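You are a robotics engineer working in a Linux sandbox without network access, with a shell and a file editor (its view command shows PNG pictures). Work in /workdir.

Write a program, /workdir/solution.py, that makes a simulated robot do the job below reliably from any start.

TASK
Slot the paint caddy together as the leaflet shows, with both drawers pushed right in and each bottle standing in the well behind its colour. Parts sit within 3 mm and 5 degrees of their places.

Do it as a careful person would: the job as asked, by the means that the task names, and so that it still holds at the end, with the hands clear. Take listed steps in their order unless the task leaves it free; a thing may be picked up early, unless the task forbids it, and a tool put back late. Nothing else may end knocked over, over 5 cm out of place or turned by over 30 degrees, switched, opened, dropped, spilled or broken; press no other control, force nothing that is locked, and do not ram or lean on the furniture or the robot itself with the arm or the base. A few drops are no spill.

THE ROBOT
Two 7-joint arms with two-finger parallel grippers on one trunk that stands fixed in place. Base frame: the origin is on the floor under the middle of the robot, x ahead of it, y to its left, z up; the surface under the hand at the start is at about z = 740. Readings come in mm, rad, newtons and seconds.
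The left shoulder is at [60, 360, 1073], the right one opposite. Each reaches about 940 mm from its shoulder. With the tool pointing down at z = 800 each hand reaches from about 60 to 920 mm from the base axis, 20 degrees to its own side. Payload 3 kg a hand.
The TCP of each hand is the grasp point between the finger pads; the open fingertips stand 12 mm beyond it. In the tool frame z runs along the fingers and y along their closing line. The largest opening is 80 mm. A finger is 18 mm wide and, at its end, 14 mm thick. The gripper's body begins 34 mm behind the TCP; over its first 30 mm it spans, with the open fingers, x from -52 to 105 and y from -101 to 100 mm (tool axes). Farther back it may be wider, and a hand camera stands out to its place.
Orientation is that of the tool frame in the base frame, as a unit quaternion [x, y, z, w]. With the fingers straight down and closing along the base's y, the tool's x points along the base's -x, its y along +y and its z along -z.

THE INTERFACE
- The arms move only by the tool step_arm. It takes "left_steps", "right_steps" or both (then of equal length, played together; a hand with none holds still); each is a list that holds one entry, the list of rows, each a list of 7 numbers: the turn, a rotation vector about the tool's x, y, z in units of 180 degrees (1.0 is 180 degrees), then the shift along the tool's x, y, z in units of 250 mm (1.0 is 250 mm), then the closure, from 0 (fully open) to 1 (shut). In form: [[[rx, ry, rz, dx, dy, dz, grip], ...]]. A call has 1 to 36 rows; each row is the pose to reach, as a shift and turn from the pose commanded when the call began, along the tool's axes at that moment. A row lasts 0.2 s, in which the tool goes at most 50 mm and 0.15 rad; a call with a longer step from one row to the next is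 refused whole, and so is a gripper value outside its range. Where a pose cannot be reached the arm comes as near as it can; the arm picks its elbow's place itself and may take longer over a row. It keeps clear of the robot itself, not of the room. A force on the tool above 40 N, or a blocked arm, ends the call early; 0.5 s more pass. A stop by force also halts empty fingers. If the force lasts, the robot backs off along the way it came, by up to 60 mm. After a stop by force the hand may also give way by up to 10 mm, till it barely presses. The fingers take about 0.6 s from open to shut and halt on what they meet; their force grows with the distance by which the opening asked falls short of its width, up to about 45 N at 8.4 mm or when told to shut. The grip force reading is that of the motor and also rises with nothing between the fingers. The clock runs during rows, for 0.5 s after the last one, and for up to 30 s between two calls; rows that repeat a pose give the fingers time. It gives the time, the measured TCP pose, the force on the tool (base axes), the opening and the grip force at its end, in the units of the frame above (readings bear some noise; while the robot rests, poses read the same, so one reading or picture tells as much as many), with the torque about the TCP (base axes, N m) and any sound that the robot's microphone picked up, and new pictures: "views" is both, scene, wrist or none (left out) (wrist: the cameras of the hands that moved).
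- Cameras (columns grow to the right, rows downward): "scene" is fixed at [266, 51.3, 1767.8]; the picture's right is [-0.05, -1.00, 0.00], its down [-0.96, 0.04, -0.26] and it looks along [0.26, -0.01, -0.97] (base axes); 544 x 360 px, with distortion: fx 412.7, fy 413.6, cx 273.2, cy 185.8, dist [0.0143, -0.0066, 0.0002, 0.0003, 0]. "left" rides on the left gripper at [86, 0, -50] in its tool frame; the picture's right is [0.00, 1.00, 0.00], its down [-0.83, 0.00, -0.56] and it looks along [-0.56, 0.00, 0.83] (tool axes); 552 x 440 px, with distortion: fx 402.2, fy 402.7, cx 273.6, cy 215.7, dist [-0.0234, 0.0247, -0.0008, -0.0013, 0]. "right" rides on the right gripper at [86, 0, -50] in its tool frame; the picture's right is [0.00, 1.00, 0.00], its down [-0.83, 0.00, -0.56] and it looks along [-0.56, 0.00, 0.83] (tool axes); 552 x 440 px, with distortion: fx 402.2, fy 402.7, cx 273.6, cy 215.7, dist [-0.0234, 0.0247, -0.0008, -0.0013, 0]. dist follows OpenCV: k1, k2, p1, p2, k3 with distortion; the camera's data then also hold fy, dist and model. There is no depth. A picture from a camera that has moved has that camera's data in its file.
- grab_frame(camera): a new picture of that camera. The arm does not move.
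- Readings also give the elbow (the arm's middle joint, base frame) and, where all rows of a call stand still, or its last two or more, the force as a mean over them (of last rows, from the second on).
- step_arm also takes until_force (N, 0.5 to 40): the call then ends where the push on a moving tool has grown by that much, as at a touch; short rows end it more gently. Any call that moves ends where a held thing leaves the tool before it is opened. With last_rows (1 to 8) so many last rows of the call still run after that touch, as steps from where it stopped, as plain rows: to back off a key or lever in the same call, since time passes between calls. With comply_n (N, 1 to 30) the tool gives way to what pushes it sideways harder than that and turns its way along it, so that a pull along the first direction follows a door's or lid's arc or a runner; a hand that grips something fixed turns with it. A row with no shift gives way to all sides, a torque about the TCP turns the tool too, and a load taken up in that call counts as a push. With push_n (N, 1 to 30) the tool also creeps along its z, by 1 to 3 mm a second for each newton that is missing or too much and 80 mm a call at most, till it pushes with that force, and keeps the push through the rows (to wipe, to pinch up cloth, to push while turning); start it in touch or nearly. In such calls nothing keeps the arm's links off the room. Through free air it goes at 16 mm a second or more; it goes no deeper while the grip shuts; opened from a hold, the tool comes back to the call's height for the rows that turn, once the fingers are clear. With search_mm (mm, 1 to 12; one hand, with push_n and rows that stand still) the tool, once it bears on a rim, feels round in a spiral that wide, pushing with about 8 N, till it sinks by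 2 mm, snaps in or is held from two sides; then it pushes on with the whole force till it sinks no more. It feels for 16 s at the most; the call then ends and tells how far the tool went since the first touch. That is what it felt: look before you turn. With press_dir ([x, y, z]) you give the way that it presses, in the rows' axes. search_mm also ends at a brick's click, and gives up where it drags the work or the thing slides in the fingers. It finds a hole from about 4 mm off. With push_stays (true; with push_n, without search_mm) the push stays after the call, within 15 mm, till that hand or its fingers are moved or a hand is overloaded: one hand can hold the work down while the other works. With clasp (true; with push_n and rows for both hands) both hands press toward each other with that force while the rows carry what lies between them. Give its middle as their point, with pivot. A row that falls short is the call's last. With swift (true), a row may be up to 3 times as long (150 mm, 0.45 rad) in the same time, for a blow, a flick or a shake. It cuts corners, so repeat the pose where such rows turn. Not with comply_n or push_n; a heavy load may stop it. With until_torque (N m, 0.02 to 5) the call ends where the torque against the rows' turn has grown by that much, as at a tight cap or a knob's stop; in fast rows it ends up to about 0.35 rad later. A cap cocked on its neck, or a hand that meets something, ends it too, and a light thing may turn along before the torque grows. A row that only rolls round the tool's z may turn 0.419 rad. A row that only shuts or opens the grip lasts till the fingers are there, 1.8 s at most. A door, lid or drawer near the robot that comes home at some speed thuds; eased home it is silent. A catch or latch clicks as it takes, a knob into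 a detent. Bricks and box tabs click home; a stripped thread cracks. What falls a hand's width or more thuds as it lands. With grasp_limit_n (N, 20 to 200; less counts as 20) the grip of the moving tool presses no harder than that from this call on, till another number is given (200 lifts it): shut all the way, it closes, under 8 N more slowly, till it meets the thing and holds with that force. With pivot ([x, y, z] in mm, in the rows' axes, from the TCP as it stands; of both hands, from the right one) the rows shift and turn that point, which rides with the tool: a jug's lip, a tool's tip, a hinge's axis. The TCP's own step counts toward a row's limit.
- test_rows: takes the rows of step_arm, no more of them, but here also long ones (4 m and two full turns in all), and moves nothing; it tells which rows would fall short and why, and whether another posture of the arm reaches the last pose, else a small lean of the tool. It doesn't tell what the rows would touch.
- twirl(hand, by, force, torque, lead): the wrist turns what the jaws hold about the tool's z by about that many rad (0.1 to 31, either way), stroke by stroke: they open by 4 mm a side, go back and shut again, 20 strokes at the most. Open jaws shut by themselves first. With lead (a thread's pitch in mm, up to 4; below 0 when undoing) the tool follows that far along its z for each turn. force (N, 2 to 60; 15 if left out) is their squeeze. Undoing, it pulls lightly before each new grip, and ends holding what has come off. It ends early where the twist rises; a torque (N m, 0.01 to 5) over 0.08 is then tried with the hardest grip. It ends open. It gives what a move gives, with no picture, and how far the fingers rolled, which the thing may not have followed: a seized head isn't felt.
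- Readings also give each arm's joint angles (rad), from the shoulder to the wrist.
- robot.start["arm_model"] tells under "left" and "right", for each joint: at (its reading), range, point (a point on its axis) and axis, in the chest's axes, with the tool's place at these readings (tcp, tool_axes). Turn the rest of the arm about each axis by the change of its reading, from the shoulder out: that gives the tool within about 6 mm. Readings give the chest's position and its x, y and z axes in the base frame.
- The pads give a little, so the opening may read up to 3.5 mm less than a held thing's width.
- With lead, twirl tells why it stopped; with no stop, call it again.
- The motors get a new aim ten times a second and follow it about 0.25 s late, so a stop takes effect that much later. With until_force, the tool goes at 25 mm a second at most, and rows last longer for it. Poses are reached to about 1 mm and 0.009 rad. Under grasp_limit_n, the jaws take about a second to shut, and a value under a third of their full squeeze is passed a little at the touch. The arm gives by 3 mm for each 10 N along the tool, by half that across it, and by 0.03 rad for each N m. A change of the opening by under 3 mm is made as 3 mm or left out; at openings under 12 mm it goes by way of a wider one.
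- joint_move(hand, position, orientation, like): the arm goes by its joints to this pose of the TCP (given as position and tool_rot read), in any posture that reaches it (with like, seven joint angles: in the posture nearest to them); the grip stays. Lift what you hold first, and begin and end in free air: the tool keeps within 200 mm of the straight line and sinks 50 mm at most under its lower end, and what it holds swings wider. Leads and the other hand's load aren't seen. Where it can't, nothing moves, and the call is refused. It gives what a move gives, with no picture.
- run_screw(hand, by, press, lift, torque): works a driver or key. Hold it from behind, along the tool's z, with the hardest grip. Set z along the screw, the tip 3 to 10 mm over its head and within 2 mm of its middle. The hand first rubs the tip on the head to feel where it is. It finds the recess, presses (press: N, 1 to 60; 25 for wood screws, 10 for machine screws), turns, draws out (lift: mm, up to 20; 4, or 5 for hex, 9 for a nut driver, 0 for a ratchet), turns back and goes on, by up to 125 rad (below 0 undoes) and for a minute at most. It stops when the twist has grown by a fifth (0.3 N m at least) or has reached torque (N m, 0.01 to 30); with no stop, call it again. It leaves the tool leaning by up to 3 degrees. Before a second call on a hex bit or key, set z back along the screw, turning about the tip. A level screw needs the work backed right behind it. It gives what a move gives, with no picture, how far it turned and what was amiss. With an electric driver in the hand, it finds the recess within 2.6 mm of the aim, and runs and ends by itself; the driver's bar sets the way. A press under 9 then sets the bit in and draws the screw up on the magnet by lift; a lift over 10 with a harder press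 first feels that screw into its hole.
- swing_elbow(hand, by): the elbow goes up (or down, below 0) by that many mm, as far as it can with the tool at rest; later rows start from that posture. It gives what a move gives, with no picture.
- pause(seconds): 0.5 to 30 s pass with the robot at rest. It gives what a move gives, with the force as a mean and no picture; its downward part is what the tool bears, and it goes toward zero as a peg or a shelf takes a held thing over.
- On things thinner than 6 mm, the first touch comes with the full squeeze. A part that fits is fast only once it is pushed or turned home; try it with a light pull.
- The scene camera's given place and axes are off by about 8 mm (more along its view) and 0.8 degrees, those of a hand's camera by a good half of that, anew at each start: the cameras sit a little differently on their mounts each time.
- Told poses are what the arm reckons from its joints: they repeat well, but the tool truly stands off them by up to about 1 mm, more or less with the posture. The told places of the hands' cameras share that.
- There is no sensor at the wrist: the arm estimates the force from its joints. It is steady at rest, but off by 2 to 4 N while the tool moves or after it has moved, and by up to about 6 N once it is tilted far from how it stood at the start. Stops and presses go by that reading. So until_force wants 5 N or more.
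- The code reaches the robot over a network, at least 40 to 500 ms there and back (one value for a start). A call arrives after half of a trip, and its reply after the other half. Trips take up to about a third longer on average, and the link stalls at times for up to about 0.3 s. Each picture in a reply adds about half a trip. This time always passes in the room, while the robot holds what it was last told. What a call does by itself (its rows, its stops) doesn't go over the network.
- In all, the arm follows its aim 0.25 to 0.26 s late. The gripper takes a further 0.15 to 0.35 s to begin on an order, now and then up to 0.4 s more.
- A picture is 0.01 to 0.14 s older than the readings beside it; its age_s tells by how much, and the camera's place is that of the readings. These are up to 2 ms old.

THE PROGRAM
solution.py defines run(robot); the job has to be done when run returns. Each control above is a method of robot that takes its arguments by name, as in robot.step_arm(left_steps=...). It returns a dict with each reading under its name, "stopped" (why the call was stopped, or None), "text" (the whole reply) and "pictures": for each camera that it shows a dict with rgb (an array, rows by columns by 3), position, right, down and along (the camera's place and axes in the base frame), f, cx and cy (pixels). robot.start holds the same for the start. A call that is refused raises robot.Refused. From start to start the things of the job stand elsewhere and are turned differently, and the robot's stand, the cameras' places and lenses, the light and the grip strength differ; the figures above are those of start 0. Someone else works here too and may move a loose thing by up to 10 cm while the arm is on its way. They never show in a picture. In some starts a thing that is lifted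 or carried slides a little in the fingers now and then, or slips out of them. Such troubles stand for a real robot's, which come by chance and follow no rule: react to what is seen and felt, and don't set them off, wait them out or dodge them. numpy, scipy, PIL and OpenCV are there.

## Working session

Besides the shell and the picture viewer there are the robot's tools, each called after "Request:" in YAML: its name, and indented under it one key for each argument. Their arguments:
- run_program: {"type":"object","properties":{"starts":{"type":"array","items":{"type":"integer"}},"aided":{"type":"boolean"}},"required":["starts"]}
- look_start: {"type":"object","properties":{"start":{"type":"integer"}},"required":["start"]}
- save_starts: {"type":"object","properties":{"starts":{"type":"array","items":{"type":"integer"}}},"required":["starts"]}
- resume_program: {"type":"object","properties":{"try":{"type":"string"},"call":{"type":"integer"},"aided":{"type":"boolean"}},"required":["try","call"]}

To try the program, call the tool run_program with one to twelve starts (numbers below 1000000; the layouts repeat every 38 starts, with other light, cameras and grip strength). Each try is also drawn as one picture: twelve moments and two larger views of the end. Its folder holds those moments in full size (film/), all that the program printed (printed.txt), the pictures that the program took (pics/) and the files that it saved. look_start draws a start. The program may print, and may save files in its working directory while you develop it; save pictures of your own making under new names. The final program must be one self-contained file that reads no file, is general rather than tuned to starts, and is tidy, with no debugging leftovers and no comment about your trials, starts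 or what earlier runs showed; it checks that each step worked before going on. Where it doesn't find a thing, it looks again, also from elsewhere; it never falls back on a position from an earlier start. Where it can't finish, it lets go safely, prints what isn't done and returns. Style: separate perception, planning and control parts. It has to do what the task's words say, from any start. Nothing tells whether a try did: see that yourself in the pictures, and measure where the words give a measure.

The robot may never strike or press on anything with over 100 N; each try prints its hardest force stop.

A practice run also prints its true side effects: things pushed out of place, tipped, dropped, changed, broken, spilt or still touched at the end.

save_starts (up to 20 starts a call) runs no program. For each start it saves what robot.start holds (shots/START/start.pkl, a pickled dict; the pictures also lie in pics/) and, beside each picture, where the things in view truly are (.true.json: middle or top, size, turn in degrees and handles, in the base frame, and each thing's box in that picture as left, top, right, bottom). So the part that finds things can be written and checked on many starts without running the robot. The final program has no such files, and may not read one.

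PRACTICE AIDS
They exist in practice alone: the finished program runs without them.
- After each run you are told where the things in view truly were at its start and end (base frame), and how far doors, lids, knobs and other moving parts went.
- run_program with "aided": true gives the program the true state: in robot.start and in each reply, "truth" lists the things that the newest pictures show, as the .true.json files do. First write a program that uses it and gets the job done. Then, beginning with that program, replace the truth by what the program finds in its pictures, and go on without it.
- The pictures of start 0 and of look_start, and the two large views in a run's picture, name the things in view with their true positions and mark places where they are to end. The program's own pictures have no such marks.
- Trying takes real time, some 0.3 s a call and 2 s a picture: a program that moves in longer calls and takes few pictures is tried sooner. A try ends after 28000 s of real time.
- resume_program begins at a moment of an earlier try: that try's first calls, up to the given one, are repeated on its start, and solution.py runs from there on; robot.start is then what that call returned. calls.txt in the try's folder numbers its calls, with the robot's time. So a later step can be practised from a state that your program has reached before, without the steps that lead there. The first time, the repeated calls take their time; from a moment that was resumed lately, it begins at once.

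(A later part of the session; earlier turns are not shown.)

```bash
cd /workdir; cat src/h_job.py
```

```text
# ======================================================================================
# The job
# ======================================================================================

SURVEY = {"right": ((440, -320, -20), (690, -320, -15), (690, -50, -15)),
          "left": ((440, 240, -20), (690, 240, -15), (440, -30, -20))}  # x, y and pitch of the tool
PLAY = {"panel": 0.8, "top": 0.7, "bottle": 0.9, "drawer": 0.5}  # how well a part must be lined up
ATTEMPTS = 8


class Scout:
    """Moving the hands about the table, and looking with their cameras."""

    def __init__(self, robot):
        readings = dict(robot.start)
        self.arms = [Arm(robot, name, readings) for name in ("right", "left")]
        self.first_views = [arm.view_of(robot.start) for arm in self.arms]
        self.world = World()
        self.sought = set()  # parts that have been looked for in vain

    def other(self, arm):
        return self.arms[arm is self.arms[0]]

    def go(self, arm, pose):
        obstacles = self.world.obstacles() + [marker(self.other(arm).pose, self.other(arm).boxes())]
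        arm.raise_elbow()
        arm.move(*plan_travel(arm.reach, arm.aim, pose, arm.boxes(), obstacles), pace=STEADY if arm.held else FAST)

    def withdraw(self, arm):
        if not arm.at_rest:
            self.go(arm, arm.rest)
            arm.unwind()

    def travel(self, arm, pose):
        """Take a hand to a pose, with the other one out of the way."""
        self.withdraw(self.other(arm))
        if arm.wound > np.pi / 2:
            self.withdraw(arm)
        self.go(arm, pose)

    def above(self, arm, pose):
        """The pose, raised till the hand and its load are well clear of what stands there."""
        return raised(pose, arm.boxes(), max(TRAVEL_LEVEL, self.world.skyline(pose[:3, 3])) + 15)

    def lift(self, arm):
        arm.move(self.above(arm, arm.aim), pace=STEADY)

    def look(self, arm, around=True):
        """Take a picture and bring the held part, and all around it, up to date. Returns it and the things seen."""
        view = arm.look()
        if arm.held:
            self.world.track_held(view, arm.held)
        return view, self.world.observe(view) if around else []

    def expect(self, arm, thing):
        """Look at a thing; it counts as missing unless it is seen."""
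        if thing not in self.look(arm)[1] and not thing.fallen:
            self.world.lose(thing)

    def need(self, *things):
        for thing in things:
            if thing.root() in self.world.missing:
                raise Setback(f"the {thing.root().name} is not to be seen")

    def view_point(self, point, distance, heading, pitch=rad(-15)):
        """Go to look at a point with the hand that suits; heading gives the wanted yaw for an arm."""
        arms = [arm for arm in self.arms if arm.held] or self.arms
        plans = [plan_view(arm, self.world, point, distance, heading(arm), pitch) for arm in arms]
        best = np.argmin([cost + 0.5 * arm.at_rest for arm, (_, cost) in zip(arms, plans)])
        if np.isinf(plans[best][1]):
            raise Setback("there is no place to look from")
        if not arms[best].held:
            arms[best].set_opening(OPEN)
        self.travel(arms[best], plans[best][0])
        return self.look(arms[best])

    def survey(self, offset=0.0):
        """Look over the whole table from above. Returns the views."""
        views = []
        for arm in self.arms:
            arm.set_opening(OPEN)
            for x, y, pitch in SURVEY[arm.name]:
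                self.travel(arm, tool_pose((x, y + offset, TABLE + 325), 0.0, rad(pitch)))
                views.append(arm.look())
        return views

    def get_bearings(self):
        """Find all parts, learn how the cameras sit on the hands and map the free table."""
        world = self.world
        views = self.survey() + self.first_views
        detect_leaflet(views, world.leaflet)
        world.discover(views, [thing for thing in world.missing if thing.shape is not BOTTLE])
        for arm in self.arms[::-1]:
            own = [view for view in views if view.mount is arm.mount]
            wooden = [thing.pose[:3, 3] for thing in world.standing()] or [np.array([600, 0, TABLE])]
            point = min(wooden, key=lambda p: np.linalg.norm(p[:2] - (560, 100 * arm.reach.side)))
            for yaw, pitch in ((80, -10), (0, -25), (-40, 10), (-100, -10)):
                heading = arm.reach.azimuth(point) + arm.reach.side * rad(yaw)
                pose, cost = plan_view(arm, world, point, 300, heading, rad(pitch))
                if np.isfinite(cost):
                    self.travel(arm, pose)
                    own.append(arm.look())
                    views.append(own[-1])
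            world.calibrate(own)
        world.discover(views[::-1], list(world.missing))
        world.map_mat(views)

    def look_round(self, thing, point):
        """Search the table round a point from three sides, for a missing part and for what it has knocked."""
        world, point, views = self.world, np.r_[point[:2], TABLE], []
        for yaw in rad((0, 70, -70)):
            views.append(self.view_point(point, 330, lambda arm: arm.reach.azimuth(point) + yaw)[0])
            world.discover(views[-1:], [thing])
        if thing not in world.missing and False in [world.track(view, thing, NUDGED) for view in views]:
            world.lose(thing)
        for first_round in (True, False):
            for other in world.missing[::-1]:
                if other is thing or np.linalg.norm(other.pose[:2, 3] - point[:2]) < 150:
                    world.search_fallen(views, other, point)
            for panel in list(world.holder.children) if first_round else []:
                verdicts = [world.is_seated(view, panel) for view in views]
                if verdicts.count(False) > verdicts.count(True):
                    world.lose(panel)
        if thing.shape is DRAWER and thing.fallen and thing not in world.missing:
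            # Only a close look tells a drawer's open side from its bottom.
            for side in thing.pose[:3, 2] * [[1], [-1]]:
                self.view_point(carry(thing.pose, 21 * Z), 170, lambda _: np.arctan2(side[1], side[0]), 0.0)

    def find_missing(self):
        """Look for what is not where it was: first round there, then all over the table."""
        world, searched = self.world, set(self.sought)
        while nearby := [thing for thing in world.missing if thing not in searched and thing.pose[:2, 3].any()]:
            searched.add(nearby[0])
            self.look_round(nearby[0], nearby[0].pose[:3, 3])
        for offset in (50, -50):
            if set(world.missing) - self.sought and not any(arm.held for arm in self.arms):
                views, wanted = self.survey(offset), list(world.missing)
                for view in views:
                    world.observe(view)
                world.discover(views, list(world.missing))
                for thing in wanted:
                    found = thing not in world.missing
                    self.look_round(thing, thing.pose[:3, 3] if found else likeliest_spot(views, thing, world.scene(), world.room))
        self.sought = set(world.missing)


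class Handler(Scout):
    """Taking parts, moving them and putting them down."""

    def __init__(self, robot):
        super().__init__(robot)
        self.pushes = Counter()
        self.hard_to_place = None  # a held part that has not been got back to a resting place

    def grip(self, arm, thing, grasp):
        """Close the fingers on a part, after a look from above it and another one from round it."""
        world, root, planned, boxes = self.world, thing.root(), thing.pose, hand_boxes(grasp.opening)
        arm.set_opening(grasp.opening)
        self.travel(arm, self.above(arm, backed_off(planned @ grasp.pose, 30)))
        self.expect(arm, root)
        target = thing.pose @ grasp.pose
        if root in world.missing or change(planned, thing.pose) > 12:
            raise Setback(f"the {thing.name} has been moved")
        if separation(target[None], boxes, world.obstacles(thing)).min() < -1:
            raise Setback(f"something is in the way of the {thing.name}")
        near = backed_off(target, 30)
        arm.move(raised(near, boxes), pace=STEADY)
        if arm.feel(near, target, force=12):
            self.look(arm)
            if root in world.missing or change(target, thing.pose @ grasp.pose) > 7:
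                raise Setback(f"the {thing.name} has been moved")
            if arm.close_on(grasp):
                return
        world.lose(root if root is world.base else thing)
        raise Setback(f"the fingers did not get hold of the {thing.name}")

    def pick(self, thing, plan):
        """Take a part up, and pass it to the other hand if that is the plan. Returns the last leg of the plan."""
        thing.pose = plan.source
        self.grip(plan.arm, thing, plan.grasp)
        self.hard_to_place = None
        plan.arm.take(thing, plan.grasp)
        plan.arm.move(backed_off(plan.arm.aim, 12), pace=GENTLE)
        self.lift(plan.arm)
        if plan.onward:
            self.hand_over(plan)
        return plan.legs()[-1]

    def hand_over(self, plan):
        giver, taker, grasp, thing = plan.arm, plan.onward.arm, plan.onward.grasp, plan.arm.held
        self.travel(giver, plan.goal @ plan.grasp.pose)
        self.look(giver, around=False)
        flip = inv(plan.goal) @ plan.onward.source
        taker.set_opening(grasp.opening)
        self.go(taker, thing.pose @ flip @ grasp.pose @ shift(z=-STAND_OFF))
        for distance in (60, 42):
            taker.move(thing.pose @ flip @ grasp.pose @ shift(z=-distance), pace=STEADY)
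            self.world.track_held(taker.look(), thing)
        target = thing.pose @ flip @ grasp.pose
        taker.feel(target @ shift(z=-42), target, force=10)
        taken = gap(taker.pose, target)[0] < 6 and giver.has_hold() and taker.close_on(grasp)
        if taken:
            thing.pose = thing.pose @ flip
            taker.take(thing, grasp)
        freed = giver if taken else taker
        freed.set_opening((plan.grasp if taken else grasp).opening)
        freed.move(freed.aim @ shift(z=-STAND_OFF), pace=STEADY)
        self.withdraw(freed)
        if not taken:
            raise Setback(f"the other hand did not get hold of the {thing.name}")
        self.look(taker, around=False)

    def regrip(self, arm):
        """Stand the held panel on the mat, let it settle between the fingers and take it afresh."""
        panel, grasp = arm.held, arm.grasp
        spots, costs = free_spots(self.world, panel, ())
        goal, cost = best_goal(arm, self.world, panel, grasp, shift(z=PANEL_HEIGHT / 2 + TAB) @ spots, costs)
        if cost > BLOCKED:
            raise Setback(f"there is no place to stand the {panel.name}")
        self.travel(arm, self.above(arm, goal @ grasp.pose))
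        arm.feel(shift(z=-4) @ goal @ grasp.pose, force=15)
        arm.set_opening(grasp.width + 5)
        arm.feel(goal @ grasp.pose)
        panel.local = inv(grasp.pose)
        arm.set_opening(0)
        self.lift(arm)

    def hover(self, arm, frame, place, vantage):
        """Carry the held part to above its place, and see the frame from there, wherever it has got to.

        Returns the place, turned about if the part has come to sit in the fingers in a way that needs that.
        """
        planned, turning = None, np.arange(len(arm.held.shape.symmetry)) > 0
        for _ in range(5):
            # The camera sees a held panel edge on, too poorly to place one that has swung.
            if arm.held.shape.kind == "panel" and gap(arm.hold.pose, arm.grasp.pose)[1] > rad(7):
                self.regrip(arm)
                planned = None
            goal, cost = best_goal(arm, self.world, arm.held, arm.hold, [frame.pose @ place], turning)
            place, tool = inv(frame.pose) @ goal, arm.tool_for(goal)
            if np.isinf(cost) or separation(tool[None], hand_boxes(arm.hold.opening), self.world.obstacles()).min() < 0:
                break
            if planned is not None and change(planned, tool) < 12:
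                return place
            planned = tool
            self.travel(arm, self.above(arm, arm.tool_for(frame.pose @ vantage @ place)))
            if frame not in self.look(arm)[1] and change(planned, arm.tool_for(frame.pose @ place)) < 12:
                self.world.lose(frame)
            if frame in self.world.missing:
                planned = None
                self.find_missing()
                self.need(frame)
        raise Setback(f"the way to the place of the {arm.held.name} is not free")

    def line_up(self, arm, frame, place):
        """Hold a part just short of its place in a frame. Returns False if a picture there shows it to be far off."""
        tolerance = PLAY[arm.held.shape.kind]
        for _ in range(4):
            target = frame.pose @ place
            arm.move(arm.tool_for(target), pace=GENTLE)
            arm.settle(target, tolerance)
            self.look(arm, around=arm.held.shape is not TOP)
            self.need(frame)
            if misfit(arm.held, frame.pose @ place) < tolerance + 0.3:
                return True
            if change(arm.held.pose, frame.pose @ place) > 10:
                return False
        arm.settle(frame.pose @ place, tolerance)
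        return True

    def slot_in(self, arm, frame, place):
        """Lower the held part into its slots or its well, and let go once it is down."""
        thing = arm.held
        depth = BLOCK - PLATE if thing.shape is BOTTLE else TAB
        ahead = unit((place @ inv(thing.local))[:3, 0] * (1, 1, 0))
        # The top would hide the frame from the camera, and the back panel would graze the short ones on its way down.
        vantage = shift(*{TOP: -55 * ahead, BACK_PANEL: 6 * Y}.get(thing.shape, 0 * Y))
        for error in (0, 0, 1.2, -1.2, 0):
            place = self.hover(arm, frame, place, vantage)
            ready = shift(*error * ahead + (depth + 5) * Z) @ place
            if thing.shape is BACK_PANEL:
                arm.move(arm.tool_for(frame.pose @ vantage @ ready), pace=GENTLE)
            if self.line_up(arm, frame, ready):
                level = (frame.pose @ place)[2, 3]
                arm.feel(shift(z=level - thing.pose[2, 3] - 0.5) @ arm.aim)
                if thing.pose[2, 3] - level < depth / 2:
                    arm.let_go()
                    thing.seat(frame, place)
                    self.lift(arm)
                    return self.confirm(self.look(arm)[0], thing)
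            arm.move(shift(z=6) @ arm.aim, pace=GENTLE)
        raise Setback(f"the {thing.name} does not go in")

    def confirm(self, view, thing):
        """Go on counting a part as seated only if this view, or else one from another side, shows it in its place."""
        sides = iter(yaw_of(thing.parent.pose) + rad((90, 50, 130)))
        while not self.world.is_seated(view, thing):
< truncated lines 301-351 >
...[thing], depth)

    def park(self, thing, plan, depth=0):
        """Carry out a plan that ends at a resting place, or else do the first thing that clears its way."""
        if not self.is_blocked(thing, plan, depth):
            last = self.pick(thing, plan)
            self.put_down(last.arm, last.goal)

    def push(self, things, onward):
        """Push one of the things to where the next step gets cheapest. Returns whether there was a way."""
        world = self.world
        plans = [(plan_drag(self.arms, world, thing, partial(onward, thing)), thing) for thing in things if self.pushes[thing] < 8]
        drag, thing = min(plans, key=lambda plan: plan[0].cost, default=(Drag(np.inf), None))
        if drag.arm is None:
            return False
        arm, planned = drag.arm, thing.pose
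        shifts = [shift(*drag.way * share) for share in (0, 0.3, 0.65, 1)]
        if self.clear_way([(hand_boxes(drag.opening), shifts @ drag.start), (thing.shape.boxes, shifts[1:] @ planned)], thing.family()):
            return True
        self.pushes[thing] += 1
        arm.set_opening(drag.opening)
        self.travel(arm, self.above(arm, drag.start))
        self.expect(arm, thing)
        if thing in world.missing or change(planned, thing.pose) > 12:
            raise Setback(f"the {thing.name} has been moved")
        start, direction = shift(*(thing.pose - planned)[:2, 3]) @ drag.start, unit(drag.way)
        if arm.feel(start, force=10):
            arm.feel(shift(*drag.way + HOOK_GAP * direction) @ start, force=20)
            thing.pose = shift(*max((arm.pose - start)[:3, 3] @ direction - HOOK_GAP, 0) * direction) @ thing.pose
            arm.move(shift(*-4 * direction) @ arm.aim, pace=GENTLE)
        self.lift(arm)
        if thing.fallen:
            world.lose(thing)
        else:
            self.expect(arm, thing)
        return True

    def slide(self, handle, plan, room=()):
        """Slide what a panel stands in by that panel, or else park a part that is in the way. Returns whether it slid."""
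        carrier, arm = handle.parent, plan.arm
        hands = plan.path @ handle.local @ plan.grasp.pose
        swept = [(carrier.shape.boxes + [[-4], [4]], plan.path[2:]), (hand_boxes(plan.grasp.opening), hands), *room]
        if self.clear_way(swept, carrier.family()):
            return False
        self.grip(arm, handle, plan.grasp)
        hold, grip = inv(plan.path[0]) @ shift(z=0.7) @ arm.aim, inv(carrier.pose) @ arm.pose
        arm.follow([pose for leg in zip(plan.path, plan.path[1:]) for pose in arm.reach.line(*(leg @ hold), (15, 0.1))])
        carrier.pose = arm.pose @ inv(grip)
        arm.set_opening(plan.grasp.opening)
        self.lift(arm)
        self.expect(arm, carrier)
        return True

    def take_stock(self):
        """Find what is missing, and stand up what has fallen as far as that can be done now."""
        world = self.world
        for _ in range(12):
            self.find_missing()
            fallen = [thing for thing in world.standing() if thing.fallen]
            plans = [(plan_rescue(self.arms, world, thing), thing) for thing in fallen]
            plan, thing = min(plans, key=lambda pair: pair[0].cost, default=(Transfer(np.inf), None))
            if plan.arm is not None:
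                self.park(thing, plan)
            elif not self.push(fallen, partial(rescue_cost, self.arms, world)):
                return

    def fetch(self, things, places, costs=0.0):
        """Pick up one of the things in a way that suits one of the places in the base. Returns the arm and that place."""
        world = self.world

        def direct(thing):
            goals = world.base.pose @ np.array(places)
            return plan_transfers(self.arms, world, thing, [thing.pose], goals, FITTING_GRASPS[thing.shape], costs)[0]

        def by_stages(thing):
            if not world.is_loose(thing):
                return Transfer(np.inf)
            return plan_parking(self.arms, world, thing, goals=world.base.pose @ np.array(places))

        for _ in range(10):
            self.take_stock()
            self.need(world.base)
            ready = [thing for thing in things if thing in world.scene() and not thing.fallen and thing.parent is not world.base]
            if not ready:
                raise Setback(f"no {things[0].name} is ready to be taken")
            thing, plan = min(((thing, direct(thing)) for thing in ready), key=lambda pair: pair[1].cost)
            staged = by_stages(thing) if plan.cost > 5 else Transfer(np.inf)
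            if staged.cost + 2 < plan.cost:
                self.park(thing, staged)
            elif plan.arm is None:
                movable = [thing, world.base] if world.is_loose(thing) else [world.base]
                if not self.push(movable, lambda _: min(direct(thing).cost, by_stages(thing).cost + 4)):
                    raise Setback(f"the {thing.name} is out of reach")
            elif not self.is_blocked(thing, plan):
                place = inv(world.base.pose) @ plan.goal
                return self.pick(thing, plan).arm, place
        raise Setback(f"the way to the {things[0].name} does not get free")

    def recover(self):
        """After a setback: put away what is still held, open the hands and raise them."""
        self.sought = set()
        for arm in sorted(self.arms, key=lambda arm: arm.held is not None):
            if arm.held and not arm.has_hold():
                self.world.lose(arm.held)
            if arm.held:
                self.lift(arm)
                self.put_away(arm)
            elif arm.asked_opening == 0:
                arm.set_opening(arm.opening + 16)
            if lowest(arm.aim, arm.boxes()) < TRAVEL_LEVEL:
                arm.move(backed_off(arm.aim, 30), pace=GENTLE)
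            self.lift(arm)


class Job(Handler):
    """The leaflet's steps, each with its checks."""

    def __init__(self, robot):
        super().__init__(robot)
        self.once_done = set()

    def bring_holder_near(self):
        """Slide the holder a little, if one of its panels is hard to reach where it stands."""
        world, holder = self.world, self.world.holder
        for _ in range(6):
            self.take_stock()
            self.need(holder)
            sites, costs = holder_sites(self.arms, world)
            plans = [(plan_slide(self.arms, world, panel, sites, costs), panel) for panel in holder.children]
            plan, handle = min(plans, key=lambda pair: pair[0].cost)
            if plan.arm is None or self.slide(handle, plan):
                return

    def site_base(self):
        """Slide the base, by a panel that stands in it, to where both hands can work on it from the front."""
        world, base = self.world, self.world.base
        for _ in range(10):
            self.take_stock()
            self.need(base)
            plan = plan_slide(self.arms, world, base.children[0], *base_sites(self.arms, world))
            world.site = base.pose if plan.arm is None else plan.path[-1]
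            if plan.arm is None or self.slide(base.children[0], plan, room=[(WORK_SPACE, [world.site])]):
                return

    def make_room(self):
        """Set aside the parts that the growing caddy would hem in."""
        for thing in self.world.standing():
            if self.world.is_loose(thing) and thing not in self.world.missing and is_hemmed_in(self.arms, self.world, thing):
                plan = plan_parking(self.arms, self.world, thing)
                if plan.arm is not None:
                    self.park(thing, plan)

    def fit_part(self, things):
        base = self.world.base
        places = self.world.empty_places(things[0], base)
        arm, place = self.fetch(things, places, [abs(place[0, 3]) / 130 for place in places])
        self.slot_in(arm, base, place)

    def enter_drawer(self):
        """Carry a drawer to an empty opening and slide it in as far as the fingers can go with it. Returns it."""
        world, base = self.world, self.world.base
        arm, place = self.fetch(world.drawers, [place @ DRAWER_OUT for place in world.empty_places(world.drawers[0], base)])
        drawer, place = arm.held, place @ inv(DRAWER_OUT)
        for side, height in ((1, 1), (-1, 1), (1, 0.3), (-1, 1.7)):
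            first, *way = place @ drawer_way(side, height)
            self.hover(arm, base, place @ DRAWER_OUT, vantage=shift(0, 25, 110))
            arm.move(*(arm.tool_for(base.pose @ shift(0, -8, z) @ first) for z in (110, 0)), pace=STEADY)
            if not self.line_up(arm, base, first):
                arm.move(base.pose @ shift(y=-8) @ inv(base.pose) @ arm.aim, pace=GENTLE)
                continue
            before, hold = base.pose, inv(base.pose @ first) @ arm.aim
            # A drawer that catches does not stop the hand: it shoves the caddy along.
            went = arm.feel(*(before @ np.array(way) @ hold)) and base in world.observe(arm.look())
            if went and (inv(before) @ base.pose)[1, 3] < 3 and arm.feel(before @ place @ DRAWER_LET_GO @ hold):
                arm.let_go()
                drawer.seat(base, place @ DRAWER_LET_GO @ shift(z=-1))
                arm.move(before @ shift(y=-8) @ inv(before) @ arm.aim, pace=GENTLE)
                self.lift(arm)
                return drawer
            arm.move(before @ place @ shift(0, -86, height) @ hold, pace=GENTLE)
        raise Setback("the drawer does not go in")

    def push_home(self, drawer):
        """Push a drawer right in with the shut fingers."""
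        base, x = self.world.base, drawer.local[0, 3]
        stroke = np.array([pushing_pose(x, DRAWER_Y - 33 + y) for y in (-42, 3)])
        for _ in range(5):
            self.take_stock()
            self.need(base)
            if not self.clear_way([(hand_boxes(0), base.pose @ stroke)], base.family()):
                break
        arm = min(self.arms, key=lambda a: a.reach.strain(base.pose @ stroke).max() + 2 * a.at_rest)
        arm.set_opening(0)
        self.travel(arm, raised(base.pose @ stroke[0], arm.boxes(), TRAVEL_LEVEL + 50))
        self.look(arm)
        self.need(base)
        start, end = base.pose @ stroke
        arm.move(raised(start, arm.boxes()), pace=STEADY)
        if arm.feel(start, force=12):
            arm.feel(end, force=12)
            arm.move(start, pace=GENTLE)
        self.lift(arm)
        drawer.local = shift(x, DRAWER_Y, BASE_HEIGHT)

    def view_front(self):
        base = self.world.base
        view, seen = self.view_point(carry(base.pose, (0, -30, 45)), 230, lambda _: yaw_of(base.pose) + np.pi / 2, rad(5))
        if base not in seen:
            self.world.lose(base)
            self.need(base)
        return view

    def check_drawer(self, view, drawer):
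        front = drawer_front(view, self.world.base, drawer.local[0, 3])
        if front is None or front < DRAWER_Y - 33 - 2.7:
            drawer.local = drawer.local @ shift(y=-20)
            raise Setback("the drawer is not right in")

    def fit_drawer(self):
        entered = [d for d in self.world.drawers if d.parent is self.world.base and d.local[1, 3] < DRAWER_Y - 1]
        drawer = entered[0] if entered else self.enter_drawer()
        self.push_home(drawer)
        self.check_drawer(self.view_front(), drawer)

    def fit_bottle(self, bottle):
        for _ in range(3):
            if self.world.well_colours() is None:
                self.view_front()
        if self.world.well_colours() is None:
            raise Setback("the colours before the wells are not clear")
        self.fit_part([bottle])

    def inspect(self):
        """Look the caddy over once more; what is not in its place becomes a step to do again."""
        view = self.view_front()
        for drawer in self.world.drawers:
            self.check_drawer(view, drawer)
        for bottle in self.world.bottles:
            self.confirm(view, bottle)

    def review(self):
        """After a setback: free the hands, see to what is astray, and see that no panel has been knocked out."""
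        self.recover()
        self.take_stock()
        if self.world.base.children and self.world.top.parent is not self.world.base:
            view = self.view_front()
            for panel in list(self.world.base.children):
                self.confirm(view, panel)

    def steps_left(self):
        """The steps that are still to do, in the leaflet's order, each with its name."""
        world = self.world
        fitted = Counter(t.shape for t in world.base.children if t.shape is not DRAWER or t.local[1, 3] > DRAWER_Y - 1)
        sited = fitted[TOP] or world.site is not None and misfit(world.base, world.site) < 25
        short_panel = partial(self.fit_part, world.short_panels)
        steps = [("survey of the table", None, self.get_bearings),
                 ("placing of the holder", None, self.bring_holder_near),
                 ("first short panel", fitted[SHORT_PANEL] > 0, short_panel),
                 ("placing of the base", sited, self.site_base),
                 ("clearing round the base", None, self.make_room),
                 ("second short panel", fitted[SHORT_PANEL] > 1, short_panel),
                 ("third short panel", fitted[SHORT_PANEL] > 2, short_panel),
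                 ("back panel", fitted[BACK_PANEL], partial(self.fit_part, [world.back_panel])),
                 ("top", fitted[TOP], partial(self.fit_part, [world.top])),
                 ("first drawer", fitted[DRAWER] > 0, self.fit_drawer),
                 ("second drawer", fitted[DRAWER] > 1, self.fit_drawer),
                 *((b.name, b.parent is world.base, partial(self.fit_bottle, b)) for b in world.bottles[::-1]),
                 ("last check", None, self.inspect)]
        return [(name, step) for name, done, step in steps if not (name in self.once_done if done is None else done)]

    def attempt(self, name, step):
        """Try a step. Returns whether it went through."""
        try:
            step()
        except Setback as setback:
            print(f"{name}: {setback}")
            return False
        return True

    def wind_up(self):
        """Leave nothing in the hands, and take them clear of the table."""
        for _ in range(3):
            if self.attempt("putting away", self.recover):
                break
        for arm in self.arms:
            self.attempt("withdrawing", partial(self.withdraw, arm))

    def run(self):
        tries, in_order = Counter(), True
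        while (left := self.steps_left()) and tries[left[0][0]] < ATTEMPTS:
            name, step = left[0]
            tries[name] += 1
            in_order = in_order or self.attempt(name, self.review)
            if in_order and name == self.steps_left()[0][0]:
                in_order = self.attempt(name, step)
                self.once_done |= {name} if in_order else set()
        self.wind_up()
        print("Not done: " + ", ".join(name for name, _ in left) if left else "The caddy is put together.")


def run(robot):
    Job(robot).run()
```

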